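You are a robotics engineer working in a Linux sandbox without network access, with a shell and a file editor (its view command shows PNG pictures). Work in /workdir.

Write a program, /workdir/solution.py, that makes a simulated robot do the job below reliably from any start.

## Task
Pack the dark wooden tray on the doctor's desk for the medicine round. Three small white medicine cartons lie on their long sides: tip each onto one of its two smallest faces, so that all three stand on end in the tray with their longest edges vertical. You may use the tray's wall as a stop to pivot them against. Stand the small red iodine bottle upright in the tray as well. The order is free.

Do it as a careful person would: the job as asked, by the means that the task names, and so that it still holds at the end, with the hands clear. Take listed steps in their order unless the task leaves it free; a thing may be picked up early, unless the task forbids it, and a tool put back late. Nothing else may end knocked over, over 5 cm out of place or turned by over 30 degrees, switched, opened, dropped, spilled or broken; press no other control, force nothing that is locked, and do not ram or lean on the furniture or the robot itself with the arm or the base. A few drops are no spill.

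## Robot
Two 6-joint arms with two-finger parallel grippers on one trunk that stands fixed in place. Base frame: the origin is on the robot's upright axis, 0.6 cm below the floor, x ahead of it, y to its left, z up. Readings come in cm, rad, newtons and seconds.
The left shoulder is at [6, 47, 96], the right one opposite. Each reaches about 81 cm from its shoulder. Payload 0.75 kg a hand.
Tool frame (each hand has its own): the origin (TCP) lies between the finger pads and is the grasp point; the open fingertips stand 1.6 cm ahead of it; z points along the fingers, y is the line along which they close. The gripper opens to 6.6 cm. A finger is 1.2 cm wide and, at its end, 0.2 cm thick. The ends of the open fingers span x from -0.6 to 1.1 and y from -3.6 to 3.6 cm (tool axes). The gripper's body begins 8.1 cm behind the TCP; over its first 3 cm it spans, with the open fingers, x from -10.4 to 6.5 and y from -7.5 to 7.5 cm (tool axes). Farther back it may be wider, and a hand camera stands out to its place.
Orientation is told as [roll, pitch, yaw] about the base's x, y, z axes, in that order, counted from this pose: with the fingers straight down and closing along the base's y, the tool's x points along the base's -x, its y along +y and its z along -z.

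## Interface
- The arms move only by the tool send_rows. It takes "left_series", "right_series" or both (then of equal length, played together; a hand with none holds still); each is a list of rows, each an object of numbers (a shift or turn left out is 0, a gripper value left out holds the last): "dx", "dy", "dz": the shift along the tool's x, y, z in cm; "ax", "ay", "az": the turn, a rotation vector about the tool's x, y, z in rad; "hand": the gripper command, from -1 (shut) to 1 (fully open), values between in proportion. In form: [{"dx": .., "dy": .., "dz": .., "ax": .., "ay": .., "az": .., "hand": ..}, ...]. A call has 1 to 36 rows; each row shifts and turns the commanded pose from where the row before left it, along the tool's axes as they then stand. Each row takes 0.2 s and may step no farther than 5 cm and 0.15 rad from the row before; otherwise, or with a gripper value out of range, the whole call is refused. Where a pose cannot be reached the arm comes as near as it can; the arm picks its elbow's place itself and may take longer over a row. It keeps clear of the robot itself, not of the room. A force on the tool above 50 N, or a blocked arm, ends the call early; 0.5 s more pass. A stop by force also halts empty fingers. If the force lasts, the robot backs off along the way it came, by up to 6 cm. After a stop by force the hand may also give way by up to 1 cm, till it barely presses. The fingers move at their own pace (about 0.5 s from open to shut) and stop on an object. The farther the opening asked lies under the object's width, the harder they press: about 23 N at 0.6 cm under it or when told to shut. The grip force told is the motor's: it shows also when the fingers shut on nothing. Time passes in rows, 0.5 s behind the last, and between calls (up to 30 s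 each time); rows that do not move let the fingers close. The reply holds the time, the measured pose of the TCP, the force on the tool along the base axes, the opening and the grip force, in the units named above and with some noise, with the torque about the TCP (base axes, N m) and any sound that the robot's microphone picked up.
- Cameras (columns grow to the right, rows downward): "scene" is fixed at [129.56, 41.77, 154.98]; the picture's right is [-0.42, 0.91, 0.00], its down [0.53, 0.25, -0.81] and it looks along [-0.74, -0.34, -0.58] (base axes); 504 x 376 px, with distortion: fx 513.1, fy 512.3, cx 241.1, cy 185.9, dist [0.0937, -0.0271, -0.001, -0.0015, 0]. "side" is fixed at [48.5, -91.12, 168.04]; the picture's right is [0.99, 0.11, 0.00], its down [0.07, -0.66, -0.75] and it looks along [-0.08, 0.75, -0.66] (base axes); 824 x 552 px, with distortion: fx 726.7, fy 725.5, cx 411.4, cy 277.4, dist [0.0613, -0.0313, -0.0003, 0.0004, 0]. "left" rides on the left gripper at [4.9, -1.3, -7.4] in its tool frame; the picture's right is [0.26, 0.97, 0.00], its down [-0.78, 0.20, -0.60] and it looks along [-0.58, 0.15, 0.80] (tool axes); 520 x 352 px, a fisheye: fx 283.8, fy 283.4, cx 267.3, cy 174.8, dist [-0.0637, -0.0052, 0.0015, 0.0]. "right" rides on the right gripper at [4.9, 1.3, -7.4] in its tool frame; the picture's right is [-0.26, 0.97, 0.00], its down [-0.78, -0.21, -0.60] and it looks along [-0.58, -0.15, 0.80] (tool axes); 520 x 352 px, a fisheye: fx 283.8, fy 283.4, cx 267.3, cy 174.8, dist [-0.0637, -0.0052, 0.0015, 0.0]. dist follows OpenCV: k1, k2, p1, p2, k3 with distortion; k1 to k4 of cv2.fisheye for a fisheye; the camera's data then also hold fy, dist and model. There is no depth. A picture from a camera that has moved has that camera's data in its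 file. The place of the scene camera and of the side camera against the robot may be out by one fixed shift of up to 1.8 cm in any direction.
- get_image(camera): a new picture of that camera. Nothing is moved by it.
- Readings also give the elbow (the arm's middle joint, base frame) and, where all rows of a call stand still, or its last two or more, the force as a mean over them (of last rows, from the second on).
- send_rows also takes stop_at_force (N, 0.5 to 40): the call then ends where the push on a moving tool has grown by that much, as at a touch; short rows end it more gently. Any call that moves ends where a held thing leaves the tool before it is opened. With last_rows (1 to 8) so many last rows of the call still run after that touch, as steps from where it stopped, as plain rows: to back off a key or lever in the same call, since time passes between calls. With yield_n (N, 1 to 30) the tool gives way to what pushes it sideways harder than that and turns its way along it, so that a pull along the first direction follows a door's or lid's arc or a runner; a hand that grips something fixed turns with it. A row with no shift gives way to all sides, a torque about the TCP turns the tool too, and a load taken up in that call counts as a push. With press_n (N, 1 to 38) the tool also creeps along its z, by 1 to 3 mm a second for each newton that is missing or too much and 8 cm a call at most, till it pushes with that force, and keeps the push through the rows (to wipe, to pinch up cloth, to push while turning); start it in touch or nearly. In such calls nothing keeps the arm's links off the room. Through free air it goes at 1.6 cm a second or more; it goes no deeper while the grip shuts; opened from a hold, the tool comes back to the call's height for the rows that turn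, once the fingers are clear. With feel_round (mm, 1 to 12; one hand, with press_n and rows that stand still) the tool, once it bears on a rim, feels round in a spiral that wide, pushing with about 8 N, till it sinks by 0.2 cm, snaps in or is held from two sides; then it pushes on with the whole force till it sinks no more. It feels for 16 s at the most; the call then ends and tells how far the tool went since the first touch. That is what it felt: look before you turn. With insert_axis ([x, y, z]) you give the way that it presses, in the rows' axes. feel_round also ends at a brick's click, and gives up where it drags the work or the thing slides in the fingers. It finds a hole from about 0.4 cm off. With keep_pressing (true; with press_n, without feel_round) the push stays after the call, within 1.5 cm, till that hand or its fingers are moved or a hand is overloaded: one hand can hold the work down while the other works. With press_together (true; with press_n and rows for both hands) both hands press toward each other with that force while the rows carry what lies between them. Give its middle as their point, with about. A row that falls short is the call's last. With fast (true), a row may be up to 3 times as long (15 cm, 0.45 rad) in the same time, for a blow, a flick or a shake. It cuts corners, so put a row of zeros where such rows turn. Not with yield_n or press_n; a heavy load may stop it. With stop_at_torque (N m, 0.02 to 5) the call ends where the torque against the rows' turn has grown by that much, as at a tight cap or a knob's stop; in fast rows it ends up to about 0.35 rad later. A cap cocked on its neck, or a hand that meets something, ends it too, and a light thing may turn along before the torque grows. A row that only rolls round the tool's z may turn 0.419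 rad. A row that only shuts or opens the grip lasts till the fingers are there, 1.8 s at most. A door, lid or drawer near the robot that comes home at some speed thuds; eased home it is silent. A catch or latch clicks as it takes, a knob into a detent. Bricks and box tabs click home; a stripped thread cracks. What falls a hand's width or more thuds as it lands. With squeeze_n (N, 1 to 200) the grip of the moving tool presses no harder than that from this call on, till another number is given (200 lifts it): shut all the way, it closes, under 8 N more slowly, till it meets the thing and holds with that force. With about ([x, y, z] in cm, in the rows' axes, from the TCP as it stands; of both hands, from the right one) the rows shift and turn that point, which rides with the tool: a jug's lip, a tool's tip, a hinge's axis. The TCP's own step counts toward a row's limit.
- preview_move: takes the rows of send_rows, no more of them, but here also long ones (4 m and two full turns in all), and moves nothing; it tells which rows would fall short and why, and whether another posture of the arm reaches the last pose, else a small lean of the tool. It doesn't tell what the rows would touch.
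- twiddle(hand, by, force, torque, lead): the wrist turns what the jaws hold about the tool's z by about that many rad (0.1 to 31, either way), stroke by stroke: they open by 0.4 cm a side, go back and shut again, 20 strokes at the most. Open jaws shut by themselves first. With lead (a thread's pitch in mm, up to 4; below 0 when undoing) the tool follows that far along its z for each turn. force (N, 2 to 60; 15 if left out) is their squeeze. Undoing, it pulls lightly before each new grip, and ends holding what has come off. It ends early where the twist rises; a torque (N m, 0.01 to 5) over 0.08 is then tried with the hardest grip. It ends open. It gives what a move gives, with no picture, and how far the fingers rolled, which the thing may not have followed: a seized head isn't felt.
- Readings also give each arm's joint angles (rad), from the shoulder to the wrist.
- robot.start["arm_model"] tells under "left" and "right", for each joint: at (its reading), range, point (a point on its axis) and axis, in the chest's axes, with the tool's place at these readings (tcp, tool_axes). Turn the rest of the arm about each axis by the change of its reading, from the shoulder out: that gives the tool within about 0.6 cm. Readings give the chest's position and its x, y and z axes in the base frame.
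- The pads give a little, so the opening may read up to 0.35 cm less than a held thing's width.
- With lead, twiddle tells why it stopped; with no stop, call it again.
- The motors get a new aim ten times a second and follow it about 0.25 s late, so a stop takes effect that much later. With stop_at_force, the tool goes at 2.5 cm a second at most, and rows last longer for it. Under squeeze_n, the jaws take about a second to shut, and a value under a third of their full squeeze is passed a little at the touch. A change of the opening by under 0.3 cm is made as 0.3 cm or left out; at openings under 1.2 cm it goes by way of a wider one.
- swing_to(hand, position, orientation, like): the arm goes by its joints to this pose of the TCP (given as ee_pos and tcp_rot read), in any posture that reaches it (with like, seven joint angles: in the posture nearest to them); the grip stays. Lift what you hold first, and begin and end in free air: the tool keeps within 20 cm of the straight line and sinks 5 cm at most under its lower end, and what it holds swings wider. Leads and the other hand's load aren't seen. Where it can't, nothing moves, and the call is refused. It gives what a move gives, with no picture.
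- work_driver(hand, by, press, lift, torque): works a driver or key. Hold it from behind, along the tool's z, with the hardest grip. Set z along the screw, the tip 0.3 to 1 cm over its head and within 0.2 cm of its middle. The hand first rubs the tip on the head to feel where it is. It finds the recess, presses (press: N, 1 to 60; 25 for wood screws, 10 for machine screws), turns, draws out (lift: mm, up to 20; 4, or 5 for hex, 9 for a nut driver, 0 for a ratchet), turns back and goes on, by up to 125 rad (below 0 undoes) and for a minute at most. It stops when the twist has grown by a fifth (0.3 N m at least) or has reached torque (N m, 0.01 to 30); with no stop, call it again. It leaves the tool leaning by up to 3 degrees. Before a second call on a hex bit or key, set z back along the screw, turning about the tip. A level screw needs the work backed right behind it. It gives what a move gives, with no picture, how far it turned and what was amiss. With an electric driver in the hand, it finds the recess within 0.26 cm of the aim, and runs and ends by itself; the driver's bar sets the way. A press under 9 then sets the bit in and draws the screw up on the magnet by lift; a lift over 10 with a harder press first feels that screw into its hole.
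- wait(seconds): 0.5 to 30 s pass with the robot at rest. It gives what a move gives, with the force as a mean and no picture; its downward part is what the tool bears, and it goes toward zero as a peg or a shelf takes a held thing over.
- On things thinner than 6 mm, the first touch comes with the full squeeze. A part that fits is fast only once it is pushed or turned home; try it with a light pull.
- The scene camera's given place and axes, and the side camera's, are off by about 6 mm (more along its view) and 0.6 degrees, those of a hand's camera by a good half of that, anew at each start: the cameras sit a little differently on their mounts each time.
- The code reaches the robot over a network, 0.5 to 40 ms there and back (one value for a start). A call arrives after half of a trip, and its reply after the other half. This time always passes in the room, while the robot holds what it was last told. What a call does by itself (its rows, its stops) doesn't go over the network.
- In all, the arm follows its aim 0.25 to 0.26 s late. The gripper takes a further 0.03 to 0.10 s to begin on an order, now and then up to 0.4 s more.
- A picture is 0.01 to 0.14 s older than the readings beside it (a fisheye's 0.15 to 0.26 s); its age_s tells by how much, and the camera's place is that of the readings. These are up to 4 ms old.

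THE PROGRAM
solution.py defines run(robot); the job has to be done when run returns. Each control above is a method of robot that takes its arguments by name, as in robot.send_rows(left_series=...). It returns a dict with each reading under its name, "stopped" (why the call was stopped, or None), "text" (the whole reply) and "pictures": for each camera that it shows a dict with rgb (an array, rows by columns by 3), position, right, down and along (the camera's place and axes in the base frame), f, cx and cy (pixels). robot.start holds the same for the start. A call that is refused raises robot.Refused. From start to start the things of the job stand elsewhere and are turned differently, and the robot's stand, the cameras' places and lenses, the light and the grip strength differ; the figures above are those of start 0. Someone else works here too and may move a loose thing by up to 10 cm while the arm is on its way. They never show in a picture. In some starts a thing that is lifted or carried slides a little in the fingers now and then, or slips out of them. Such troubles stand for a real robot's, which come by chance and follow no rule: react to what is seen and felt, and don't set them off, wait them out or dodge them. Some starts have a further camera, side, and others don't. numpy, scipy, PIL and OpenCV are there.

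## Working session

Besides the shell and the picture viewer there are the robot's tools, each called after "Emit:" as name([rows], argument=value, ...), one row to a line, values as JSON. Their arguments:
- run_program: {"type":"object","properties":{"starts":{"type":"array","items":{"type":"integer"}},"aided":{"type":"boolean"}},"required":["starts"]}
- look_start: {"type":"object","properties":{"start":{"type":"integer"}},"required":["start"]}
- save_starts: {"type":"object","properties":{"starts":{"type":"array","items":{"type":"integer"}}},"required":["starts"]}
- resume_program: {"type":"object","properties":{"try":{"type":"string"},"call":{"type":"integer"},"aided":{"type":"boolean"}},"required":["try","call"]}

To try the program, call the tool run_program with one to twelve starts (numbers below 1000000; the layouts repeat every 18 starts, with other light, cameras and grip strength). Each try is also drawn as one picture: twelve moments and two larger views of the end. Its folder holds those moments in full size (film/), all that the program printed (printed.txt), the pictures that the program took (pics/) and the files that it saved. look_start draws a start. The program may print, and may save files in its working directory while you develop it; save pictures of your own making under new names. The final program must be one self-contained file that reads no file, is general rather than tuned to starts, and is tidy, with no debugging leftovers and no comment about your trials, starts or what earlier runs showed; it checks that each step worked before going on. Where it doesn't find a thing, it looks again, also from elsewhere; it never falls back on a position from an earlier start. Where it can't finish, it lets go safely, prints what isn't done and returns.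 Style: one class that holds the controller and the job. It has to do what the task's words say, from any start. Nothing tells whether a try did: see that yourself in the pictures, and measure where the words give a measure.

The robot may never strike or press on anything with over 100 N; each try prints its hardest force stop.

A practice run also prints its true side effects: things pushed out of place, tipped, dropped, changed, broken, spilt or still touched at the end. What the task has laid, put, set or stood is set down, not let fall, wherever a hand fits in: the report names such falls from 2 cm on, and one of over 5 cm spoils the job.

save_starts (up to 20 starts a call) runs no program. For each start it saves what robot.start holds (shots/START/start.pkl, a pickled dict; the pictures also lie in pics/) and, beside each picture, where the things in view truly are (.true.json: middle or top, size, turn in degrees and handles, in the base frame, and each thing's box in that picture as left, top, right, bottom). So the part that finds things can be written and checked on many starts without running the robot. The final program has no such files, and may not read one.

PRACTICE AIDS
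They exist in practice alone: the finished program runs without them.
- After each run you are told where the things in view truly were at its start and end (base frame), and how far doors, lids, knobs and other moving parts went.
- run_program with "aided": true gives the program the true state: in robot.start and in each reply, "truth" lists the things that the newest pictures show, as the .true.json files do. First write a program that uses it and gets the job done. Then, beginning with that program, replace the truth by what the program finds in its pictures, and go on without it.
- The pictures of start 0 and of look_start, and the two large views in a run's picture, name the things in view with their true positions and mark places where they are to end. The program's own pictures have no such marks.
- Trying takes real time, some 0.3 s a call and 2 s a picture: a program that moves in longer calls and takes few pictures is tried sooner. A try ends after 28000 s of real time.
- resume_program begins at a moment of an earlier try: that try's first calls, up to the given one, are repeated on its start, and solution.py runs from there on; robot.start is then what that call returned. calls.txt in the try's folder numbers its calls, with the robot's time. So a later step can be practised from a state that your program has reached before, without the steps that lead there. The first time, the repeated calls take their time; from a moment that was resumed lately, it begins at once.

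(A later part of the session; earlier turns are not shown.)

Emit:
run_program(starts=[107,108,109,110,111,112,113,114,115,116,117,118], aided=false)

```text
start 107: the program ran to its end; ended at 386 s after 232 calls; force stops 0; side effects: none; picture: runs/068_start107/film.png
truly, at the start (base frame, cm): medicine box middle [37.0, -20.2, 77.2], turned 131.0 degrees; wooden tray middle [56.4, 0.2, 77.9], turned -93.0 degrees; medicine box middle [35.5, -8.2, 77.2], turned 168.0 degrees; medicine box middle [36.1, 7.3, 77.2], turned 109.0 degrees; iodine bottle middle [33.2, 22.6, 79.0], turned 18.0 degrees; wooden tray top [56.4, 0.2, 76.1], turned -93.0 degrees; mouse mat middle [57.8, 0.7, 74.9], turned -163.0 degrees; desk upper drawer middle [48.0, 9.6, 60.0], slid to 0.0 (shut 0.0, open 33.0)
truly, at the end (base frame, cm): medicine box middle [61.5, -7.0, 79.9], turned 163.0 degrees; wooden tray middle [56.4, 0.2, 77.9], turned -93.0 degrees; medicine box middle [58.6, 4.0, 79.9], turned -17.0 degrees; medicine box middle [51.3, -3.0, 79.9], turned -17.0 degrees; iodine bottle middle [51.8, 7.4, 80.3], turned -18.0 degrees; wooden tray top [56.4, 0.2, 76.1], turned -93.0 degrees
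truly, parts that move: desk upper drawer slides from 0 (shut) to 330 (open) mm: 0 at the start, 0 to 0 on the way, 0 at the end; keyboard nine key slides from 0 (shut) to 2 (open) mm: -0 at the start, -0 to -0 on the way, -0 at the end; keyboard six key slides from 0 (shut) to 2 (open) mm: -0 at the start, -0 to -0 on the way, -0 at the end; keyboard eight key slides from 0 (shut) to 2 (open) mm: -0 at the start, -0 to -0 on the way, -0 at the end; keyboard three key slides from 0 (shut) to 2 (open) mm: -0 at the start, -0 to -0 on the way, -0 at the end; keyboard five key slides from 0 (shut) to 2 (open) mm: -0 at the start, -0 to -0 on the way, -0 at the end; keyboard seven key slides from 0 (shut) to 2 (open) mm: -0 at the start, -0 to -0 on the way, -0 at the end; keyboard two key slides from 0 (shut) to 2 (open) mm: -0 at the start, -0 to -0 on the way, -0 at the end
All three cartons and the bottle stand in the tray.

start 108: the program ran to its end; ended at 452 s after 258 calls; force stops 0; side effects: none; picture: runs/068_start108/film.png
truly, at the start (base frame, cm): medicine box middle [41.1, -18.9, 77.1], turned 51.0 degrees; wooden tray middle [59.0, 1.8, 77.8], turned -87.0 degrees; medicine box middle [38.2, -5.0, 77.1], turned 57.0 degrees; medicine box middle [41.1, 5.0, 77.1], turned 63.0 degrees; iodine bottle middle [36.0, 12.6, 78.8], turned -72.0 degrees; wooden tray top [59.0, 1.8, 75.9], turned -87.0 degrees; mouse mat middle [60.3, 2.5, 74.7], turned -157.0 degrees; desk upper drawer middle [49.6, 10.3, 59.9], slid to 0.0 (shut 0.0, open 33.0)
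truly, at the end (base frame, cm): medicine box middle [65.1, -4.5, 79.8], turned -6.0 degrees; wooden tray middle [59.0, 1.8, 77.8], turned -87.0 degrees; medicine box middle [54.4, -5.2, 79.8], turned -6.0 degrees; medicine box middle [61.2, 2.1, 79.8], turned -6.0 degrees; iodine bottle middle [53.9, 8.4, 80.1], turned -62.0 degrees; wooden tray top [59.0, 1.8, 75.9], turned -87.0 degrees
truly, parts that move: desk upper drawer slides from 0 (shut) to 330 (open) mm: 0 at the start, 0 to 0 on the way, 0 at the end; keyboard nine key slides from 0 (shut) to 2 (open) mm: -0 at the start, -0 to -0 on the way, -0 at the end; keyboard six key slides from 0 (shut) to 2 (open) mm: -0 at the start, -0 to -0 on the way, -0 at the end; keyboard eight key slides from 0 (shut) to 2 (open) mm: -0 at the start, -0 to -0 on the way, -0 at the end; keyboard three key slides from 0 (shut) to 2 (open) mm: -0 at the start, -0 to -0 on the way, -0 at the end; keyboard five key slides from 0 (shut) to 2 (open) mm: -0 at the start, -0 to -0 on the way, -0 at the end; keyboard two key slides from 0 (shut) to 2 (open) mm: -0 at the start, -0 to -0 on the way, -0 at the end; keyboard seven key slides from 0 (shut) to 2 (open) mm: -0 at the start, -0 to -0 on the way, -0 at the end
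All three cartons and the bottle stand in the tray.

start 109: the program ran to its end; ended at 513 s after 306 calls; force stops 0; side effects: none; picture: runs/068_start109/film.png
truly, at the start (base frame, cm): medicine box middle [31.1, -12.3, 76.5], turned 124.0 degrees; wooden tray middle [54.8, 2.3, 77.2], turned -91.0 degrees; medicine box middle [32.0, -2.1, 76.5], turned -171.0 degrees; medicine box middle [38.0, 12.7, 76.5], turned 44.0 degrees; iodine bottle middle [50.0, 23.0, 78.3], turned -150.0 degrees; wooden tray top [54.8, 2.3, 75.3], turned -91.0 degrees; mouse mat middle [56.1, 2.9, 74.2], turned -161.0 degrees
truly, at the end (base frame, cm): medicine box middle [53.2, -4.4, 79.2], turned -17.0 degrees; wooden tray middle [54.8, 2.3, 77.2], turned -91.0 degrees; medicine box middle [50.0, 2.7, 79.2], turned -17.0 degrees; medicine box middle [60.4, 5.9, 79.2], turned -17.0 degrees; iodine bottle middle [50.3, 9.2, 79.5], turned -70.0 degrees; wooden tray top [54.8, 2.3, 75.3], turned -91.0 degrees
truly, parts that move: desk upper drawer slides from 0 (shut) to 330 (open) mm: 0 at the start, 0 to 0 on the way, 0 at the end; keyboard nine key slides from 0 (shut) to 2 (open) mm: -0 at the start, -0 to -0 on the way, -0 at the end; keyboard six key slides from 0 (shut) to 2 (open) mm: -0 at the start, -0 to -0 on the way, -0 at the end; keyboard three key slides from 0 (shut) to 2 (open) mm: -0 at the start, -0 to -0 on the way, -0 at the end; keyboard eight key slides from 0 (shut) to 2 (open) mm: -0 at the start, -0 to -0 on the way, -0 at the end; keyboard five key slides from 0 (shut) to 2 (open) mm: -0 at the start, -0 to -0 on the way, -0 at the end; keyboard two key slides from 0 (shut) to 2 (open) mm: -0 at the start, -0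 to -0 on the way, -0 at the end; keyboard seven key slides from 0 (shut) to 2 (open) mm: -0 at the start, -0 to -0 on the way, -0 at the end
All three cartons and the bottle stand in the tray.

start 110: the program ran to its end; ended at 390 s after 237 calls; force stops 0; side effects: none; picture: runs/068_start110/film.png
truly, at the start (base frame, cm): medicine box middle [42.6, -15.6, 76.1], turned -82.0 degrees; wooden tray middle [57.0, 4.8, 76.7], turned -87.0 degrees; medicine box middle [39.2, -2.8, 76.1], turned -133.0 degrees; medicine box middle [32.9, 13.0, 76.1], turned -112.0 degrees; iodine bottle middle [40.0, 21.2, 77.8], turned -93.0 degrees; wooden tray top [57.0, 4.8, 74.9], turned -87.0 degrees; mouse mat middle [58.3, 5.5, 73.7], turned -157.0 degrees
truly, at the end (base frame, cm): medicine box middle [56.0, -1.8, 78.7], turned 166.0 degrees; wooden tray middle [57.1, 4.8, 76.7], turned -87.0 degrees; medicine box middle [62.3, 8.4, 78.7], turned -14.0 degrees; medicine box middle [52.1, 4.3, 78.7], turned 166.0 degrees; iodine bottle middle [51.8, 11.8, 79.1], turned -163.0 degrees; wooden tray top [57.1, 4.8, 74.9], turned -87.0 degrees
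truly, parts that move: desk upper drawer slides from 0 (shut) to 330 (open) mm: 0 at the start, 0 to 0 on the way, 0 at the end; keyboard nine key slides from 0 (shut) to 2 (open) mm: -0 at the start, -0 to -0 on the way, -0 at the end; keyboard six key slides from 0 (shut) to 2 (open) mm: -0 at the start, -0 to -0 on the way, -0 at the end; keyboard eight key slides from 0 (shut) to 2 (open) mm: -0 at the start, -0 to -0 on the way, -0 at the end; keyboard three key slides from 0 (shut) to 2 (open) mm: -0 at the start, -0 to -0 on the way, -0 at the end; keyboard five key slides from 0 (shut) to 2 (open) mm: -0 at the start, -0 to -0 on the way, -0 at the end; keyboard seven key slides from 0 (shut) to 2 (open) mm: -0 at the start, -0 to -0 on the way, -0 at the end; keyboard two key slides from 0 (shut) to 2 (open) mm: -0 at the start, -0 to -0 on the way, -0 at the end
All three cartons and the bottle stand in the tray.

start 111: the program ran to its end; ended at 454 s after 286 calls; force stops 0; side effects: none; picture: runs/068_start111/film.png
truly, at the start (base frame, cm): medicine box middle [31.6, -20.2, 76.9], turned 143.0 degrees; wooden tray middle [49.9, 1.0, 77.6], turned -92.0 degrees; medicine box middle [29.6, -0.8, 76.9], turned -46.0 degrees; medicine box middle [25.6, 16.0, 76.9], turned 95.0 degrees; iodine bottle middle [28.8, 23.3, 78.7], turned 178.0 degrees; wooden tray top [49.9, 1.0, 75.7], turned -92.0 degrees; mouse mat middle [51.2, 1.6, 74.5], turned -162.0 degrees; keyboard nine key middle [65.5, 10.7, 76.2], slid to -0.0 (shut 0.0, open 0.2); keyboard six key middle [65.6, 12.8, 76.1], slid to -0.0 (shut 0.0, open 0.2); desk upper drawer middle [41.2, 10.3, 59.7], slid to 0.0 (shut 0.0, open 33.0); keyboard eight key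 middle [67.6, 10.5, 76.2], slid to -0.0 (shut 0.0, open 0.2)
truly, at the end (base frame, cm): medicine box middle [55.2, -5.8, 79.6], turned 9.0 degrees; wooden tray middle [49.9, 1.0, 77.6], turned -92.0 degrees; medicine box middle [44.9, -2.0, 79.6], turned -171.0 degrees; medicine box middle [44.6, -9.2, 79.6], turned 9.0 degrees; iodine bottle middle [48.7, 7.9, 79.9], turned -98.0 degrees; wooden tray top [49.9, 1.0, 75.7], turned -92.0 degrees
truly, parts that move: keyboard nine key slides from 0 (shut) to 2 (open) mm: -0 at the start, -0 to -0 on the way, -0 at the end; keyboard six key slides from 0 (shut) to 2 (open) mm: -0 at the start, -0 to -0 on the way, -0 at the end; desk upper drawer slides from 0 (shut) to 330 (open) mm: 0 at the start, 0 to 0 on the way, 0 at the end; keyboard eight key slides from 0 (shut) to 2 (open) mm: -0 at the start, -0 to -0 on the way, -0 at the end; keyboard seven key slides from 0 (shut) to 2 (open) mm: -0 at the start, -0 to -0 on the way, -0 at the end; keyboard five key slides from 0 (shut) to 2 (open) mm: -0 at the start, -0 to -0 on the way, -0 at the end; keyboard print key slides from 0 (shut) to 2 (open) mm: -0 at the start, -0 to -0 on the way, -0 at the end; keyboard three key slides from 0 (shut) to 2 (open) mm: -0 at the start, -0 to -0 on the way, -0 at the end
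All three cartons and the bottle stand in the tray.

start 112: the program ran to its end; ended at 390 s after 237 calls; force stops 0; side effects: none; picture: runs/068_start112/film.png
truly, at the start (base frame, cm): medicine box middle [33.2, -14.1, 76.5], turned 14.0 degrees; wooden tray middle [50.0, 0.1, 77.1], turned -88.0 degrees; medicine box middle [29.1, -4.7, 76.5], turned 41.0 degrees; medicine box middle [32.2, 9.1, 76.5], turned -21.0 degrees; iodine bottle middle [26.9, 16.0, 78.2], turned 150.0 degrees; wooden tray top [50.0, 0.1, 75.3], turned -88.0 degrees; mouse mat middle [51.3, 0.8, 74.1], turned -158.0 degrees; keyboard six key middle [64.8, 12.9, 75.7], slid to -0.0 (shut 0.0, open 0.2); keyboard three key middle [64.8, 15.0, 75.6], slid to -0.0 (shut 0.0, open 0.2); keyboard nine key middle [64.8, 10.8, 75.8], slid to -0.0 (shut 0.0, open 0.2); keyboard five key middle [66.9, 13.0, 75.7], slid to -0.0 (shut 0.0, open 0.2); keyboard two key middle [66.9, 15.1, 75.6], slid to -0.0 (shut 0.0, open 0.2); keyboard eight key middle [66.9, 10.9, 75.8], slid to -0.0 (shut 0.0, open 0.2); desk upper drawer middle [40.6, 8.7, 59.3], slid to 0.0 (shut 0.0, open 33.0)
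truly, at the end (base frame, cm): medicine box middle [55.9, -6.6, 79.1], turned 162.0 degrees; wooden tray middle [50.0, 0.1, 77.1], turned -88.0 degrees; medicine box middle [45.0, -3.8, 79.1], turned 162.0 degrees; medicine box middle [55.3, 3.5, 79.1], turned 162.0 degrees; iodine bottle middle [44.1, 7.1, 79.5], turned -120.0 degrees; wooden tray top [50.0, 0.1, 75.3], turned -88.0 degrees
truly, parts that move: keyboard six key slides from 0 (shut) to 2 (open) mm: -0 at the start, -0 to -0 on the way, -0 at the end; keyboard three key slides from 0 (shut) to 2 (open) mm: -0 at the start, -0 to -0 on the way, -0 at the end; keyboard nine key slides from 0 (shut) to 2 (open) mm: -0 at the start, -0 to -0 on the way, -0 at the end; keyboard five key slides from 0 (shut) to 2 (open) mm: -0 at the start, -0 to -0 on the way, -0 at the end; keyboard two key slides from 0 (shut) to 2 (open) mm: -0 at the start, -0 to -0 on the way, -0 at the end; keyboard eight key slides from 0 (shut) to 2 (open) mm: -0 at the start, -0 to -0 on the way, -0 at the end; desk upper drawer slides from 0 (shut) to 330 (open) mm: 0 at the start, 0 to 0 on the way, 0 at the end; keyboard seven key slides from 0 (shut) to 2 (open) mm: -0 at the start, -0 to -0 on the way, -0 at the end
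All three cartons and the bottle stand in the tray.

start 113: the program ran to its end; ended at 394 s after 237 calls; force stops 0; side effects: none; picture: runs/068_start113/film.png
truly, at the start (base frame, cm): medicine box middle [28.0, -17.9, 77.0], turned 66.0 degrees; wooden tray middle [51.5, 0.7, 77.7], turned -92.0 degrees; medicine box middle [36.3, -1.3, 77.0], turned -96.0 degrees; medicine box middle [28.9, -5.5, 77.0], turned -145.0 degrees; iodine bottle middle [30.1, 22.2, 78.7], turned -171.0 degrees; wooden tray top [51.5, 0.7, 75.8], turned -92.0 degrees; mouse mat middle [52.8, 1.3, 74.6], turned -162.0 degrees; keyboard three key middle [67.5, 14.4, 76.1], slid to -0.0 (shut 0.0, open 0.2); keyboard six key middle [67.3, 12.3, 76.2], slid to -0.0 (shut 0.0, open 0.2); keyboard nine key middle [67.2, 10.2, 76.3], slid to -0.0 (shut 0.0, open 0.2); keyboard two key middle [69.6, 14.3, 76.1], slid to -0.0 (shut 0.0, open 0.2); keyboard five key middle [69.4, 12.2, 76.2], slid to -0.0 (shut 0.0, open 0.2); keyboard eight key middle [69.3, 10.1, 76.3], slid to -0.0 (shut 0.0, open 0.2); desk upper drawer middle [42.9, 10.0, 59.8], slid to 0.0 (shut 0.0, open 33.0); pen middle [69.9, 22.1, 75.0], turned 178.0 degrees; keyboard one key middle [71.6, 14.1, 76.1], slid to -0.0 (shut 0.0, open 0.2)
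truly, at the end (base frame, cm): medicine box middle [46.3, -5.7, 79.7], turned -178.0 degrees; wooden tray middle [51.5, 0.7, 77.7], turned -92.0 degrees; medicine box middle [57.1, 3.7, 79.7], turned 2.0 degrees; medicine box middle [57.1, -6.0, 79.7], turned 2.0 degrees; iodine bottle middle [46.7, 3.8, 80.0], turned -91.0 degrees; wooden tray top [51.5, 0.7, 75.8], turned -92.0 degrees
truly, parts that move: keyboard three key slides from 0 (shut) to 2 (open) mm: -0 at the start, -0 to -0 on the way, -0 at the end; keyboard six key slides from 0 (shut) to 2 (open) mm: -0 at the start, -0 to -0 on the way, -0 at the end; keyboard nine key slides from 0 (shut) to 2 (open) mm: -0 at the start, -0 to -0 on the way, -0 at the end; keyboard two key slides from 0 (shut) to 2 (open) mm: -0 at the start, -0 to -0 on the way, -0 at the end; keyboard five key slides from 0 (shut) to 2 (open) mm: -0 at the start, -0 to -0 on the way, -0 at the end; keyboard eight key slides from 0 (shut) to 2 (open) mm: -0 at the start, -0 to -0 on the way, -0 at the end; desk upper drawer slides from 0 (shut) to 330 (open) mm: 0 at the start, 0 to 0 on the way, 0 at the end; keyboard one key slides from 0 (shut) to 2 (open) mm: -0 at the start, -0 to -0 on the way, -0 at the end
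All three cartons and the bottle stand in the tray.

start 114: the program ran to its end; ended at 389 s after 237 calls; force stops 0; side effects: none; picture: runs/068_start114/film.png
truly, at the start (base frame, cm): medicine box middle [42.3, -12.6, 76.7], turned 79.0 degrees; wooden tray middle [58.5, -2.3, 77.4], turned -95.0 degrees; medicine box middle [42.9, 0.9, 76.7], turned 63.0 degrees; medicine box middle [41.7, 11.4, 76.7], turned -144.0 degrees; iodine bottle middle [37.5, 20.3, 78.5], turned 8.0 degrees; wooden tray top [58.5, -2.3, 75.6], turned -95.0 degrees; mouse mat middle [59.9, -1.8, 74.4], turned -165.0 degrees; desk upper drawer middle [50.4, 7.4, 59.5], slid to 0.0 (shut 0.0, open 33.0)
truly, at the end (base frame, cm): medicine box middle [53.0, -8.6, 79.4], turned 164.0 degrees; wooden tray middle [58.5, -2.3, 77.4], turned -95.0 degrees; medicine box middle [63.9, -6.2, 79.4], turned -16.0 degrees; medicine box middle [60.9, 0.9, 79.4], turned 164.0 degrees; iodine bottle middle [54.8, 4.7, 79.8], turned 70.0 degrees; wooden tray top [58.5, -2.3, 75.6], turned -95.0 degrees
truly, parts that move: desk upper drawer slides from 0 (shut) to 330 (open) mm: 0 at the start, 0 to 0 on the way, 0 at the end; keyboard nine key slides from 0 (shut) to 2 (open) mm: -0 at the start, -0 to -0 on the way, -0 at the end; keyboard six key slides from 0 (shut) to 2 (open) mm: -0 at the start, -0 to -0 on the way, -0 at the end; keyboard three key slides from 0 (shut) to 2 (open) mm: -0 at the start, -0 to -0 on the way, -0 at the end; keyboard eight key slides from 0 (shut) to 2 (open) mm: -0 at the start, -0 to -0 on the way, -0 at the end; keyboard five key slides from 0 (shut) to 2 (open) mm: -0 at the start, -0 to -0 on the way, -0 at the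 end; keyboard two key slides from 0 (shut) to 2 (open) mm: -0 at the start, -0 to -0 on the way, -0 at the end; keyboard seven key slides from 0 (shut) to 2 (open) mm: -0 at the start, -0 to -0 on the way, -0 at the end
All three cartons and the bottle stand in the tray.

start 115: the program ran to its end; ended at 607 s after 362 calls; force stops 0; side effects: none; picture: runs/068_start115/film.png
truly, at the start (base frame, cm): medicine box middle [35.2, -17.8, 77.5], turned -122.0 degrees; wooden tray middle [52.7, 4.6, 78.2], turned -83.0 degrees; medicine box middle [31.4, -5.2, 77.5], turned -54.0 degrees; medicine box middle [34.1, 5.0, 77.5], turned -53.0 degrees; iodine bottle middle [28.0, 15.4, 79.2], turned 120.0 degrees; wooden tray top [52.7, 4.6, 76.3], turned -83.0 degrees; mouse mat middle [53.9, 5.4, 75.1], turned -153.0 degrees
truly, at the end (base frame, cm): medicine box middle [48.5, -2.5, 80.2], turned 164.0 degrees; wooden tray middle [52.7, 4.6, 78.2], turned -83.0 degrees; medicine box middle [55.2, 1.4, 80.2], turned -16.0 degrees; medicine box middle [47.4, 7.6, 80.2], turned 164.0 degrees; iodine bottle middle [57.6, 12.1, 80.5], turned -168.0 degrees; wooden tray top [52.7, 4.6, 76.3], turned -83.0 degrees
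truly, parts that move: desk upper drawer slides from 0 (shut) to 330 (open) mm: 0 at the start, 0 to 0 on the way, 0 at the end; keyboard nine key slides from 0 (shut) to 2 (open) mm: -0 at the start, -0 to -0 on the way, -0 at the end; keyboard six key slides from 0 (shut) to 2 (open) mm: -0 at the start, -0 to -0 on the way, -0 at the end; keyboard eight key slides from 0 (shut) to 2 (open) mm: -0 at the start, -0 to -0 on the way, -0 at the end; keyboard three key slides from 0 (shut) to 2 (open) mm: -0 at the start, -0 to -0 on the way, -0 at the end; keyboard five key slides from 0 (shut) to 2 (open) mm: -0 at the start, -0 to -0 on the way, -0 at the end; desk lower drawer slides from 0 (shut) to 330 (open) mm: 0 at the start, 0 to 0 on the way, 0 at the end; keyboard seven key slides from 0 (shut) to 2 (open) mm: -0 at the start, -0 to -0 on the way, -0 at the end
A bottle slipped out of the fingers.
All three cartons and the bottle stand in the tray.

start 116: the program ran to its end; ended at 436 s after 257 calls; force stops 0; side effects: none; picture: runs/068_start116/film.png
truly, at the start (base frame, cm): medicine box middle [38.4, -21.6, 76.9], turned -176.0 degrees; wooden tray middle [58.2, -8.4, 77.6], turned -96.0 degrees; medicine box middle [38.4, -12.7, 76.9], turned 5.0 degrees; medicine box middle [37.6, -2.1, 76.9], turned 38.0 degrees; iodine bottle middle [41.8, 7.3, 78.7], turned 127.0 degrees; wooden tray top [58.2, -8.4, 75.8], turned -96.0 degrees; mouse mat middle [59.6, -7.9, 74.6], turned -166.0 degrees; desk upper drawer middle [50.2, 1.5, 59.7], slid to 0.0 (shut 0.0, open 33.0)
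truly, at the end (base frame, cm): medicine box middle [60.9, -4.9, 79.6], turned -152.0 degrees; wooden tray middle [58.2, -8.4, 77.6], turned -96.0 degrees; medicine box middle [63.1, -15.7, 79.6], turned 28.0 degrees; medicine box middle [53.9, -4.6, 79.6], turned -152.0 degrees; iodine bottle middle [52.5, -14.8, 80.0], turned 110.0 degrees; wooden tray top [58.2, -8.4, 75.8], turned -96.0 degrees
truly, parts that move: desk upper drawer slides from 0 (shut) to 330 (open) mm: 0 at the start, 0 to 0 on the way, 0 at the end; keyboard nine key slides from 0 (shut) to 2 (open) mm: -0 at the start, -0 to -0 on the way, -0 at the end; keyboard six key slides from 0 (shut) to 2 (open) mm: -0 at the start, -0 to -0 on the way, -0 at the end; keyboard eight key slides from 0 (shut) to 2 (open) mm: -0 at the start, -0 to -0 on the way, -0 at the end; keyboard three key slides from 0 (shut) to 2 (open) mm: -0 at the start, -0 to -0 on the way, -0 at the end; keyboard five key slides from 0 (shut) to 2 (open) mm: -0 at the start, -0 to -0 on the way, -0 at the end; keyboard seven key slides from 0 (shut) to 2 (open) mm: -0 at the start, -0 to -0 on the way, -0 at the end; keyboard two key slides from 0 (shut) to 2 (open) mm: -0 at the start, -0 to -0 on the way, -0 at the end
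All three cartons and the bottle stand in the tray.

start 117: the program ran to its end; ended at 648 s after 370 calls; force stops 0; side effects: sample box broken; sample box broken; picture: runs/068_start117/film.png
truly, at the start (base frame, cm): medicine box middle [33.9, -17.7, 76.3], turned -66.0 degrees; wooden tray middle [50.7, -0.2, 77.0], turned -87.0 degrees; medicine box middle [30.1, -8.5, 76.3], turned -130.0 degrees; medicine box middle [30.4, 2.9, 76.3], turned 114.0 degrees; iodine bottle middle [25.3, 19.5, 78.0], turned -137.0 degrees; wooden tray top [50.7, -0.2, 75.1], turned -87.0 degrees; mouse mat middle [51.9, 0.5, 73.9], turned -157.0 degrees; keyboard nine key middle [65.4, 10.6, 75.6], slid to -0.0 (shut 0.0, open 0.2); keyboard six key middle [65.4, 12.7, 75.5], slid to -0.0 (shut 0.0, open 0.2); keyboard three key middle [65.4, 14.8, 75.4], slid to -0.0 (shut 0.0, open 0.2); desk upper drawer middle [41.3, 8.3, 59.1], slid to 0.0 (shut 0.0, open 33.0); keyboard eight key middle [67.5, 10.7, 75.6], slid to -0.0 (shut 0.0, open 0.2); keyboard five key middle [67.5, 12.8, 75.5], slid to -0.0 (shut 0.0, open 0.2); keyboard two key middle [67.5, 14.9, 75.4], slid to -0.0 (shut 0.0, open 0.2); keyboard seven key middle [69.6, 10.7, 75.6], slid to -0.0 (shut 0.0, open 0.2); keyboard four key middle [69.6, 12.8, 75.5], slid to -0.0 (shut 0.0, open 0.2)
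truly, at the end (base frame, cm): medicine box middle [46.2, -0.2, 79.0], turned -15.0 degrees; wooden tray middle [50.7, -0.2, 77.0], turned -87.0 degrees; medicine box middle [53.0, -6.8, 79.0], turned -15.0 degrees; medicine box middle [56.2, -0.3, 79.0], turned 165.0 degrees; iodine bottle middle [48.9, 6.7, 79.3], turned -59.0 degrees; wooden tray top [50.7, -0.2, 75.1], turned -87.0 degrees
truly, parts that move: keyboard nine key slides from 0 (shut) to 2 (open) mm: -0 at the start, -0 to -0 on the way, -0 at the end; keyboard six key slides from 0 (shut) to 2 (open) mm: -0 at the start, -0 to -0 on the way, -0 at the end; keyboard three key slides from 0 (shut) to 2 (open) mm: -0 at the start, -0 to -0 on the way, -0 at the end; desk upper drawer slides from 0 (shut) to 330 (open) mm: 0 at the start, 0 to 0 on the way, 0 at the end; keyboard eight key slides from 0 (shut) to 2 (open) mm: -0 at the start, -0 to -0 on the way, -0 at the end; keyboard five key slides from 0 (shut) to 2 (open) mm: -0 at the start, -0 to -0 on the way, -0 at the end; keyboard two key slides from 0 (shut) to 2 (open) mm: -0 at the start, -0 to -0 on the way, -0 at the end; keyboard seven key slides from 0 (shut) to 2 (open) mm: -0 at the start, -0 to -0 on the way, -0 at the end
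A carton slipped out of the fingers.
Not done: something was heard to crack

start 118: the program ran to its end; ended at 394 s after 237 calls; force stops 0; side effects: none; picture: runs/068_start118/film.png
truly, at the start (base frame, cm): medicine box middle [33.0, -13.5, 76.6], turned 171.0 degrees; wooden tray middle [56.9, -0.9, 77.2], turned -95.0 degrees; medicine box middle [33.4, -4.0, 76.6], turned -93.0 degrees; medicine box middle [38.6, 10.5, 76.6], turned 173.0 degrees; iodine bottle middle [34.3, 23.2, 78.3], turned 88.0 degrees; wooden tray top [56.9, -0.9, 75.4], turned -95.0 degrees
truly, at the end (base frame, cm): medicine box middle [62.4, -0.9, 79.2], turned -20.0 degrees; wooden tray middle [56.9, -0.9, 77.2], turned -95.0 degrees; medicine box middle [54.8, -7.4, 79.2], turned 160.0 degrees; medicine box middle [52.2, -0.7, 79.2], turned 160.0 degrees; iodine bottle middle [56.3, 5.9, 79.6], turned 68.0 degrees; wooden tray top [56.9, -0.9, 75.4], turned -95.0 degrees
truly, parts that move: desk upper drawer slides from 0 (shut) to 330 (open) mm: 0 at the start, 0 to 0 on the way, 0 at the end; keyboard nine key slides from 0 (shut) to 2 (open) mm: -0 at the start, -0 to -0 on the way, -0 at the end; keyboard six key slides from 0 (shut) to 2 (open) mm: -0 at the start, -0 to -0 on the way, -0 at the end; keyboard eight key slides from 0 (shut) to 2 (open) mm: -0 at the start, -0 to -0 on the way, -0 at the end; keyboard five key slides from 0 (shut) to 2 (open) mm: -0 at the start, -0 to -0 on the way, -0 at the end; keyboard three key slides from 0 (shut) to 2 (open) mm: -0 at the start, -0 to -0 on the way, -0 at the end; keyboard seven key slides from 0 (shut) to 2 (open) mm: -0 at the start, -0 to -0 on the way, -0 at the end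; keyboard two key slides from 0 (shut) to 2 (open) mm: -0 at the start, -0 to -0 on the way, -0 at the end
All three cartons and the bottle stand in the tray.
```

```bash
cd /workdir; ls -d runs/04[3-5]*; for r in runs/04[3-5]*; do echo "== $r"; ls $r; head -c 1500 $r/solution.py; head -c 900 $r/printed.txt; done
```

```text
runs/043_start65
runs/043_start73
runs/043_start76
runs/043_start84
runs/043_start89
runs/043_start90
runs/044_start73
runs/044_start84
runs/044_start90
runs/045_start89
== runs/043_start65
calls.txt
film
film.png
log00.pkl
notes.txt
pics
printed.txt
solution.py
"""Stand three medicine cartons on end, and the iodine bottle upright, in the wooden tray.

A carton is gripped across its thickness with the hand leaning one way, turned by a
right angle in the air and set down with the hand leaning the other way. Things and
cameras are located by fitting shape models to the edges in the pictures.
Lengths are in cm and angles in rad.
"""
import functools
import itertools
import math
from types import SimpleNamespace as Record

import cv2
import numpy as np
from scipy.ndimage import gaussian_filter
from scipy.spatial.transform import Rotation

UP = np.array([0.0, 0.0, 1.0])
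EYE = np.eye(3)
BASE = Record(p=np.zeros(3), R=EYE)
BALL = np.array([way for way in itertools.product((-1, 0, 1), repeat=3) if any(way)], float)
BALL /= np.linalg.norm(BALL, axis=1, keepdims=True)

# The robot. Joints: waist, shoulder, elbow, forearm roll, wrist pitch, wrist roll.
SIDE = {"left": -1.0, "right": 1.0}
UPPER_ARM, ELBOW_OFFSET, FOREARM, HAND = math.hypot(30, 6), math.atan2(6, 30), 30.0, 19.98
JOINT_MIN = np.array([-1.0, -1.5, 0.42, -2.8, 0.28, -2.95])
JOINT_MAX = np.array([2.0, 1.15, 2.9, 2.8, 2.12, 2.95])
# The usual error of each joint's reading, and a first guess at how far it rests off its aim after falling or rising.
JOINT_ERROR = np.array([0.02, 0.02, 0.02, 0.05, 0.04, 0.05])
JOINT_LAG = np.array([[0.003, 0.026, 0.006, 0.002, 0.004, 0.005], [-0.003, -0.008, -0.010, -0.002, -0.004, -0.005]])
FINGERS_DOWN = np.diag([-1.0, 1.0, -1.0])
FULL_OPENING = 6.6
# PTraceback (most recent call last):
  File "<frozen runpy>", line 203, in _run_module_as_main
  File "<frozen runpy>", line 88, in _run_code
  File "solution.py", line 1469, in run
    try: Noted(tap).pack()
         ~~~~~~~~~~~~~~~^^
  File "solution.py", line 1376, in pack
    self.survey()
    ~~~~~~~~~~~^^
  File "solution.py", line 1248, in survey
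    if self.make_out(views) and not self.missing() and all(thing.belief > enough for thing in self.things):
       ~~~~~~~~~~~~~^^^^^^^
  File "solution.py", line 1427, in make_out
    t0=time.process_time(); ok=super().make_out(views)
                               ~~~~~~~~~~~~~~~~^^^^^^^
  File "solution.py", line 1126, in make_out
    self.register(views)
    ~~~~~~~~~~~~~^^^^^^^
  File "solution.py", line 1036, in register
   == runs/043_start73
calls.txt
film
film.png
log00.pkl
notes.txt
pics
printed.txt
solution.py
"""Stand three medicine cartons on end, and the iodine bottle upright, in the wooden tray.

A carton is gripped across its thickness with the hand leaning one way, turned by a
right angle in the air and set down with the hand leaning the other way. Things and
cameras are located by fitting shape models to the edges in the pictures.
Lengths are in cm and angles in rad.
"""
import functools
import itertools
import math
from types import SimpleNamespace as Record

import cv2
import numpy as np
from scipy.ndimage import gaussian_filter
from scipy.spatial.transform import Rotation

UP = np.array([0.0, 0.0, 1.0])
EYE = np.eye(3)
BASE = Record(p=np.zeros(3), R=EYE)
BALL = np.array([way for way in itertools.product((-1, 0, 1), repeat=3) if any(way)], float)
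BALL /= np.linalg.norm(BALL, axis=1, keepdims=True)

# The robot. Joints: waist, shoulder, elbow, forearm roll, wrist pitch, wrist roll.
SIDE = {"left": -1.0, "right": 1.0}
UPPER_ARM, ELBOW_OFFSET, FOREARM, HAND = math.hypot(30, 6), math.atan2(6, 30), 30.0, 19.98
JOINT_MIN = np.array([-1.0, -1.5, 0.42, -2.8, 0.28, -2.95])
JOINT_MAX = np.array([2.0, 1.15, 2.9, 2.8, 2.12, 2.95])
# The usual error of each joint's reading, and a first guess at how far it rests off its aim after falling or rising.
JOINT_ERROR = np.array([0.02, 0.02, 0.02, 0.05, 0.04, 0.05])
JOINT_LAG = np.array([[0.003, 0.026, 0.006, 0.002, 0.004, 0.005], [-0.003, -0.008, -0.010, -0.002, -0.004, -0.005]])
FINGERS_DOWN = np.diag([-1.0, 1.0, -1.0])
FULL_OPENING = 6.6
# PTraceback (most recent call last):
  File "<frozen runpy>", line 203, in _run_module_as_main
  File "<frozen runpy>", line 88, in _run_code
  File "solution.py", line 1469, in run
    try: Noted(tap).pack()
         ~~~~~~~~~~~~~~~^^
  File "solution.py", line 1376, in pack
    self.survey()
    ~~~~~~~~~~~^^
  File "solution.py", line 1248, in survey
    if self.make_out(views) and not self.missing() and all(thing.belief > enough for thing in self.things):
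       ~~~~~~~~~~~~~^^^^^^^
  File "solution.py", line 1427, in make_out
    t0=time.process_time(); ok=super().make_out(views)
                               ~~~~~~~~~~~~~~~~^^^^^^^
  File "solution.py", line 1126, in make_out
    self.register(views)
    ~~~~~~~~~~~~~^^^^^^^
  File "solution.py", line 1036, in register
   == runs/043_start76
calls.txt
film
film.png
log00.pkl
notes.txt
pics
printed.txt
solution.py
"""Stand three medicine cartons on end, and the iodine bottle upright, in the wooden tray.

A carton is gripped across its thickness with the hand leaning one way, turned by a
right angle in the air and set down with the hand leaning the other way. Things and
cameras are located by fitting shape models to the edges in the pictures.
Lengths are in cm and angles in rad.
"""
import functools
import itertools
import math
from types import SimpleNamespace as Record

import cv2
import numpy as np
from scipy.ndimage import gaussian_filter
from scipy.spatial.transform import Rotation

UP = np.array([0.0, 0.0, 1.0])
EYE = np.eye(3)
BASE = Record(p=np.zeros(3), R=EYE)
BALL = np.array([way for way in itertools.product((-1, 0, 1), repeat=3) if any(way)], float)
BALL /= np.linalg.norm(BALL, axis=1, keepdims=True)

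# The robot. Joints: waist, shoulder, elbow, forearm roll, wrist pitch, wrist roll.
SIDE = {"left": -1.0, "right": 1.0}
UPPER_ARM, ELBOW_OFFSET, FOREARM, HAND = math.hypot(30, 6), math.atan2(6, 30), 30.0, 19.98
JOINT_MIN = np.array([-1.0, -1.5, 0.42, -2.8, 0.28, -2.95])
JOINT_MAX = np.array([2.0, 1.15, 2.9, 2.8, 2.12, 2.95])
# The usual error of each joint's reading, and a first guess at how far it rests off its aim after falling or rising.
JOINT_ERROR = np.array([0.02, 0.02, 0.02, 0.05, 0.04, 0.05])
JOINT_LAG = np.array([[0.003, 0.026, 0.006, 0.002, 0.004, 0.005], [-0.003, -0.008, -0.010, -0.002, -0.004, -0.005]])
FINGERS_DOWN = np.diag([-1.0, 1.0, -1.0])
FULL_OPENING = 6.6
# PTraceback (most recent call last):
  File "<frozen runpy>", line 203, in _run_module_as_main
  File "<frozen runpy>", line 88, in _run_code
  File "solution.py", line 1469, in run
    try: Noted(tap).pack()
         ~~~~~~~~~~~~~~~^^
  File "solution.py", line 1376, in pack
    self.survey()
    ~~~~~~~~~~~^^
  File "solution.py", line 1248, in survey
    if self.make_out(views) and not self.missing() and all(thing.belief > enough for thing in self.things):
       ~~~~~~~~~~~~~^^^^^^^
  File "solution.py", line 1427, in make_out
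    t0=time.process_time(); ok=super().make_out(views)
                               ~~~~~~~~~~~~~~~~^^^^^^^
  File "solution.py", line 1126, in make_out
    self.register(views)
    ~~~~~~~~~~~~~^^^^^^^
  File "solution.py", line 1036, in register
   == runs/043_start84
calls.txt
film
film.png
log00.pkl
notes.txt
pics
printed.txt
solution.py
"""Stand three medicine cartons on end, and the iodine bottle upright, in the wooden tray.

A carton is gripped across its thickness with the hand leaning one way, turned by a
right angle in the air and set down with the hand leaning the other way. Things and
cameras are located by fitting shape models to the edges in the pictures.
Lengths are in cm and angles in rad.
"""
import functools
import itertools
import math
from types import SimpleNamespace as Record

import cv2
import numpy as np
from scipy.ndimage import gaussian_filter
from scipy.spatial.transform import Rotation

UP = np.array([0.0, 0.0, 1.0])
EYE = np.eye(3)
BASE = Record(p=np.zeros(3), R=EYE)
BALL = np.array([way for way in itertools.product((-1, 0, 1), repeat=3) if any(way)], float)
BALL /= np.linalg.norm(BALL, axis=1, keepdims=True)

# The robot. Joints: waist, shoulder, elbow, forearm roll, wrist pitch, wrist roll.
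SIDE = {"left": -1.0, "right": 1.0}
UPPER_ARM, ELBOW_OFFSET, FOREARM, HAND = math.hypot(30, 6), math.atan2(6, 30), 30.0, 19.98
JOINT_MIN = np.array([-1.0, -1.5, 0.42, -2.8, 0.28, -2.95])
JOINT_MAX = np.array([2.0, 1.15, 2.9, 2.8, 2.12, 2.95])
# The usual error of each joint's reading, and a first guess at how far it rests off its aim after falling or rising.
JOINT_ERROR = np.array([0.02, 0.02, 0.02, 0.05, 0.04, 0.05])
JOINT_LAG = np.array([[0.003, 0.026, 0.006, 0.002, 0.004, 0.005], [-0.003, -0.008, -0.010, -0.002, -0.004, -0.005]])
FINGERS_DOWN = np.diag([-1.0, 1.0, -1.0])
FULL_OPENING = 6.6
# PTraceback (most recent call last):
  File "<frozen runpy>", line 203, in _run_module_as_main
  File "<frozen runpy>", line 88, in _run_code
  File "solution.py", line 1469, in run
    try: Noted(tap).pack()
         ~~~~~~~~~~~~~~~^^
  File "solution.py", line 1376, in pack
    self.survey()
    ~~~~~~~~~~~^^
  File "solution.py", line 1248, in survey
    if self.make_out(views) and not self.missing() and all(thing.belief > enough for thing in self.things):
       ~~~~~~~~~~~~~^^^^^^^
  File "solution.py", line 1427, in make_out
    t0=time.process_time(); ok=super().make_out(views)
                               ~~~~~~~~~~~~~~~~^^^^^^^
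  File "solution.py", line 1126, in make_out
    self.register(views)
    ~~~~~~~~~~~~~^^^^^^^
  File "solution.py", line 1036, in register
   == runs/043_start89
calls.txt
film
film.png
log00.pkl
notes.txt
pics
printed.txt
solution.py
"""Stand three medicine cartons on end, and the iodine bottle upright, in the wooden tray.

A carton is gripped across its thickness with the hand leaning one way, turned by a
right angle in the air and set down with the hand leaning the other way. Things and
cameras are located by fitting shape models to the edges in the pictures.
Lengths are in cm and angles in rad.
"""
import functools
import itertools
import math
from types import SimpleNamespace as Record

import cv2
import numpy as np
from scipy.ndimage import gaussian_filter
from scipy.spatial.transform import Rotation

UP = np.array([0.0, 0.0, 1.0])
EYE = np.eye(3)
BASE = Record(p=np.zeros(3), R=EYE)
BALL = np.array([way for way in itertools.product((-1, 0, 1), repeat=3) if any(way)], float)
BALL /= np.linalg.norm(BALL, axis=1, keepdims=True)

# The robot. Joints: waist, shoulder, elbow, forearm roll, wrist pitch, wrist roll.
SIDE = {"left": -1.0, "right": 1.0}
UPPER_ARM, ELBOW_OFFSET, FOREARM, HAND = math.hypot(30, 6), math.atan2(6, 30), 30.0, 19.98
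JOINT_MIN = np.array([-1.0, -1.5, 0.42, -2.8, 0.28, -2.95])
JOINT_MAX = np.array([2.0, 1.15, 2.9, 2.8, 2.12, 2.95])
# The usual error of each joint's reading, and a first guess at how far it rests off its aim after falling or rising.
JOINT_ERROR = np.array([0.02, 0.02, 0.02, 0.05, 0.04, 0.05])
JOINT_LAG = np.array([[0.003, 0.026, 0.006, 0.002, 0.004, 0.005], [-0.003, -0.008, -0.010, -0.002, -0.004, -0.005]])
FINGERS_DOWN = np.diag([-1.0, 1.0, -1.0])
FULL_OPENING = 6.6
# PTraceback (most recent call last):
  File "<frozen runpy>", line 203, in _run_module_as_main
  File "<frozen runpy>", line 88, in _run_code
  File "solution.py", line 1469, in run
    try: Noted(tap).pack()
         ~~~~~~~~~~~~~~~^^
  File "solution.py", line 1376, in pack
    self.survey()
    ~~~~~~~~~~~^^
  File "solution.py", line 1248, in survey
    if self.make_out(views) and not self.missing() and all(thing.belief > enough for thing in self.things):
       ~~~~~~~~~~~~~^^^^^^^
  File "solution.py", line 1427, in make_out
    t0=time.process_time(); ok=super().make_out(views)
                               ~~~~~~~~~~~~~~~~^^^^^^^
  File "solution.py", line 1126, in make_out
    self.register(views)
    ~~~~~~~~~~~~~^^^^^^^
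  File "solution.py", line 1036, in register
   == runs/043_start90
calls.txt
film
film.png
log00.pkl
notes.txt
pics
printed.txt
solution.py
"""Stand three medicine cartons on end, and the iodine bottle upright, in the wooden tray.

A carton is gripped across its thickness with the hand leaning one way, turned by a
right angle in the air and set down with the hand leaning the other way. Things and
cameras are located by fitting shape models to the edges in the pictures.
Lengths are in cm and angles in rad.
"""
import functools
import itertools
import math
from types import SimpleNamespace as Record

import cv2
import numpy as np
from scipy.ndimage import gaussian_filter
from scipy.spatial.transform import Rotation

UP = np.array([0.0, 0.0, 1.0])
EYE = np.eye(3)
BASE = Record(p=np.zeros(3), R=EYE)
BALL = np.array([way for way in itertools.product((-1, 0, 1), repeat=3) if any(way)], float)
BALL /= np.linalg.norm(BALL, axis=1, keepdims=True)

# The robot. Joints: waist, shoulder, elbow, forearm roll, wrist pitch, wrist roll.
SIDE = {"left": -1.0, "right": 1.0}
UPPER_ARM, ELBOW_OFFSET, FOREARM, HAND = math.hypot(30, 6), math.atan2(6, 30), 30.0, 19.98
JOINT_MIN = np.array([-1.0, -1.5, 0.42, -2.8, 0.28, -2.95])
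JOINT_MAX = np.array([2.0, 1.15, 2.9, 2.8, 2.12, 2.95])
# The usual error of each joint's reading, and a first guess at how far it rests off its aim after falling or rising.
JOINT_ERROR = np.array([0.02, 0.02, 0.02, 0.05, 0.04, 0.05])
JOINT_LAG = np.array([[0.003, 0.026, 0.006, 0.002, 0.004, 0.005], [-0.003, -0.008, -0.010, -0.002, -0.004, -0.005]])
FINGERS_DOWN = np.diag([-1.0, 1.0, -1.0])
FULL_OPENING = 6.6
# PTraceback (most recent call last):
  File "<frozen runpy>", line 203, in _run_module_as_main
  File "<frozen runpy>", line 88, in _run_code
  File "solution.py", line 1469, in run
    try: Noted(tap).pack()
         ~~~~~~~~~~~~~~~^^
  File "solution.py", line 1376, in pack
    self.survey()
    ~~~~~~~~~~~^^
  File "solution.py", line 1248, in survey
    if self.make_out(views) and not self.missing() and all(thing.belief > enough for thing in self.things):
       ~~~~~~~~~~~~~^^^^^^^
  File "solution.py", line 1427, in make_out
    t0=time.process_time(); ok=super().make_out(views)
                               ~~~~~~~~~~~~~~~~^^^^^^^
  File "solution.py", line 1126, in make_out
    self.register(views)
    ~~~~~~~~~~~~~^^^^^^^
  File "solution.py", line 1036, in register
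   == runs/044_start73
calls.txt
film
film.png
log00.pkl
log01.pkl
log02.pkl
notes.txt
pics
printed.txt
solution.py
"""Stand three medicine cartons on end, and the iodine bottle upright, in the wooden tray.

A carton is gripped across its thickness with the hand leaning one way, turned by a
right angle in the air and set down with the hand leaning the other way. Things and
cameras are located by fitting shape models to the edges in the pictures.
Lengths are in cm and angles in rad.
"""
import functools
import itertools
import math
from types import SimpleNamespace as Record

import cv2
import numpy as np
from scipy.ndimage import gaussian_filter
from scipy.spatial.transform import Rotation

UP = np.array([0.0, 0.0, 1.0])
EYE = np.eye(3)
BASE = Record(p=np.zeros(3), R=EYE)
BALL = np.array([way for way in itertools.product((-1, 0, 1), repeat=3) if any(way)], float)
BALL /= np.linalg.norm(BALL, axis=1, keepdims=True)

# The robot. Joints: waist, shoulder, elbow, forearm roll, wrist pitch, wrist roll.
SIDE = {"left": -1.0, "right": 1.0}
UPPER_ARM, ELBOW_OFFSET, FOREARM, HAND = math.hypot(30, 6), math.atan2(6, 30), 30.0, 19.98
JOINT_MIN = np.array([-1.0, -1.5, 0.42, -2.8, 0.28, -2.95])
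JOINT_MAX = np.array([2.0, 1.15, 2.9, 2.8, 2.12, 2.95])
# The usual error of each joint's reading, and a first guess at how far it rests off its aim after falling or rising.
JOINT_ERROR = np.array([0.02, 0.02, 0.02, 0.05, 0.04, 0.05])
JOINT_LAG = np.array([[0.003, 0.026, 0.006, 0.002, 0.004, 0.005], [-0.003, -0.008, -0.010, -0.002, -0.004, -0.005]])
FINGERS_DOWN = np.diag([-1.0, 1.0, -1.0])
FULL_OPENING = 6.6
# PAll three cartons and the bottle stand in the tray.
== runs/044_start84
calls.txt
film
film.png
log00.pkl
log01.pkl
log02.pkl
log03.pkl
log04.pkl
log05.pkl
log06.pkl
log07.pkl
log08.pkl
log09.pkl
log10.pkl
notes.txt
pics
printed.txt
solution.py
"""Stand three medicine cartons on end, and the iodine bottle upright, in the wooden tray.

A carton is gripped across its thickness with the hand leaning one way, turned by a
right angle in the air and set down with the hand leaning the other way. Things and
cameras are located by fitting shape models to the edges in the pictures.
Lengths are in cm and angles in rad.
"""
import functools
import itertools
import math
from types import SimpleNamespace as Record

import cv2
import numpy as np
from scipy.ndimage import gaussian_filter
from scipy.spatial.transform import Rotation

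UP = np.array([0.0, 0.0, 1.0])
EYE = np.eye(3)
BASE = Record(p=np.zeros(3), R=EYE)
BALL = np.array([way for way in itertools.product((-1, 0, 1), repeat=3) if any(way)], float)
BALL /= np.linalg.norm(BALL, axis=1, keepdims=True)

# The robot. Joints: waist, shoulder, elbow, forearm roll, wrist pitch, wrist roll.
SIDE = {"left": -1.0, "right": 1.0}
UPPER_ARM, ELBOW_OFFSET, FOREARM, HAND = math.hypot(30, 6), math.atan2(6, 30), 30.0, 19.98
JOINT_MIN = np.array([-1.0, -1.5, 0.42, -2.8, 0.28, -2.95])
JOINT_MAX = np.array([2.0, 1.15, 2.9, 2.8, 2.12, 2.95])
# The usual error of each joint's reading, and a first guess at how far it rests off its aim after falling or rising.
JOINT_ERROR = np.array([0.02, 0.02, 0.02, 0.05, 0.04, 0.05])
JOINT_LAG = np.array([[0.003, 0.026, 0.006, 0.002, 0.004, 0.005], [-0.003, -0.008, -0.010, -0.002, -0.004, -0.005]])
FINGERS_DOWN = np.diag([-1.0, 1.0, -1.0])
FULL_OPENING = 6.6
# P!heard: crack
!stop stopped in row 3 (left hand): the held thing left the tool; the commanded pose is now the measured one [ 0.0 -0.0 -1.0 -1.0  0.0  1.0]
!pick failed 6.59
!pick failed 6.59
!relay 1s carton side left held [0.6 0.0 1.1] open 6.6 endlean 0 m 0.0 room 3.1 [-20.4  19.7] head -51
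!pick failed 6.59
!relay 1s carton side left held [ 0.6 -0.0  1.1] open 6.6 endlean -0 m 0.0 room 1.5 [-20.4  19.6] head -51
!pick failed 6.59
!relay 1s carton side right held [0.9 0.0 0.8] open 6.6 endlean 20 m -0.0 room 4.7 [-21.6   8.6] head 83
!pick failed 6.57
!relay 1s carton side left held [2.2 0.0 0.4] open 6.6 endlean 20 m -0.4 room 1.4 [-20.4  19.6] head -111
!pick failed 6.55
!relay 1s carton side left held [0.6 0.0 1.1] open 6.6 endlean 0 m -1.0 room 3.0 [-20.4  19.6] head -51
!pick failed 6.57
!relay 1s carton side left held [0.6 0.0 1.1] open 6.6 endlean -0 m -1.0 room 1.4 [-20.5  19.6== runs/044_start90
calls.txt
film
film.png
log00.pkl
log01.pkl
log02.pkl
notes.txt
pics
printed.txt
solution.py
"""Stand three medicine cartons on end, and the iodine bottle upright, in the wooden tray.

A carton is gripped across its thickness with the hand leaning one way, turned by a
right angle in the air and set down with the hand leaning the other way. Things and
cameras are located by fitting shape models to the edges in the pictures.
Lengths are in cm and angles in rad.
"""
import functools
import itertools
import math
from types import SimpleNamespace as Record

import cv2
import numpy as np
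from scipy.ndimage import gaussian_filter
from scipy.spatial.transform import Rotation

UP = np.array([0.0, 0.0, 1.0])
EYE = np.eye(3)
BASE = Record(p=np.zeros(3), R=EYE)
BALL = np.array([way for way in itertools.product((-1, 0, 1), repeat=3) if any(way)], float)
BALL /= np.linalg.norm(BALL, axis=1, keepdims=True)

# The robot. Joints: waist, shoulder, elbow, forearm roll, wrist pitch, wrist roll.
SIDE = {"left": -1.0, "right": 1.0}
UPPER_ARM, ELBOW_OFFSET, FOREARM, HAND = math.hypot(30, 6), math.atan2(6, 30), 30.0, 19.98
JOINT_MIN = np.array([-1.0, -1.5, 0.42, -2.8, 0.28, -2.95])
JOINT_MAX = np.array([2.0, 1.15, 2.9, 2.8, 2.12, 2.95])
# The usual error of each joint's reading, and a first guess at how far it rests off its aim after falling or rising.
JOINT_ERROR = np.array([0.02, 0.02, 0.02, 0.05, 0.04, 0.05])
JOINT_LAG = np.array([[0.003, 0.026, 0.006, 0.002, 0.004, 0.005], [-0.003, -0.008, -0.010, -0.002, -0.004, -0.005]])
FINGERS_DOWN = np.diag([-1.0, 1.0, -1.0])
FULL_OPENING = 6.6
# P!changed 4 by [0.0 0.0 0.0] 0.0 bel 0.73 err [-0.8 -6.2 -0.1] tilt 0 h 5.0 foot 0.0
!pick failed 6.6
All three cartons and the bottle stand in the tray.
== runs/045_start89
calls.txt
film
film.png
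pics
printed.txt
solution.py
ts.pkl
N=25;CASES=[(4,0),(4,2.8),(2,0),(8,0),(6,0)]
import numpy as np, time, pickle
def run(robot):
    s=robot.start
    arm='right' if s['right_ee_pos'][2]<s['left_ee_pos'][2] else 'left'
    out=[]
    p=robot.preview_move(**{arm+'_series':[{'dx':0.0}]}); cheap=arm+'_opening' in p; print('cheap',cheap)
    def read():
        return robot.preview_move(**{arm+'_series':[{'dx':0.0}]}) if cheap else robot.get_image(camera='scene')
    sign=1
    try:
        for f,o in CASES:
            robot.send_rows(**{arm+'_series':[{'hand':1.0}]+[{'dx':0.0}]*2},squeeze_n=f)
            sign=-sign
            R=[robot.send_rows(**{arm+'_series':[{'hand':o/3.3-1,'dx':0.1*sign}]},squeeze_n=f)]
            for _ in range(N):
                time.sleep(0.02); R.append(read())
            out.append((f,o,[(r['clock'],r[arm+'_opening'],r[arm+'_gripper_force'],'crack' in r['text']) for r in R]))
    finally:
        pickle.dump(out,open('ts.pkl','wb'))
        robot.send_rows(**{arm+'_series':[{'hand':1.0}]+[{'dz':-1.0}]*7})
cheap False
Traceback (most recent call last):
  File "solution.py", line 18, in run
    out.append((f,o,[(r['clock'],r[arm+'_opening'],r[arm+'_gripper_force'],'crack' in r['text']) for r in R]))
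                      ~^^^^^^^^^
KeyError: 'clock'
```

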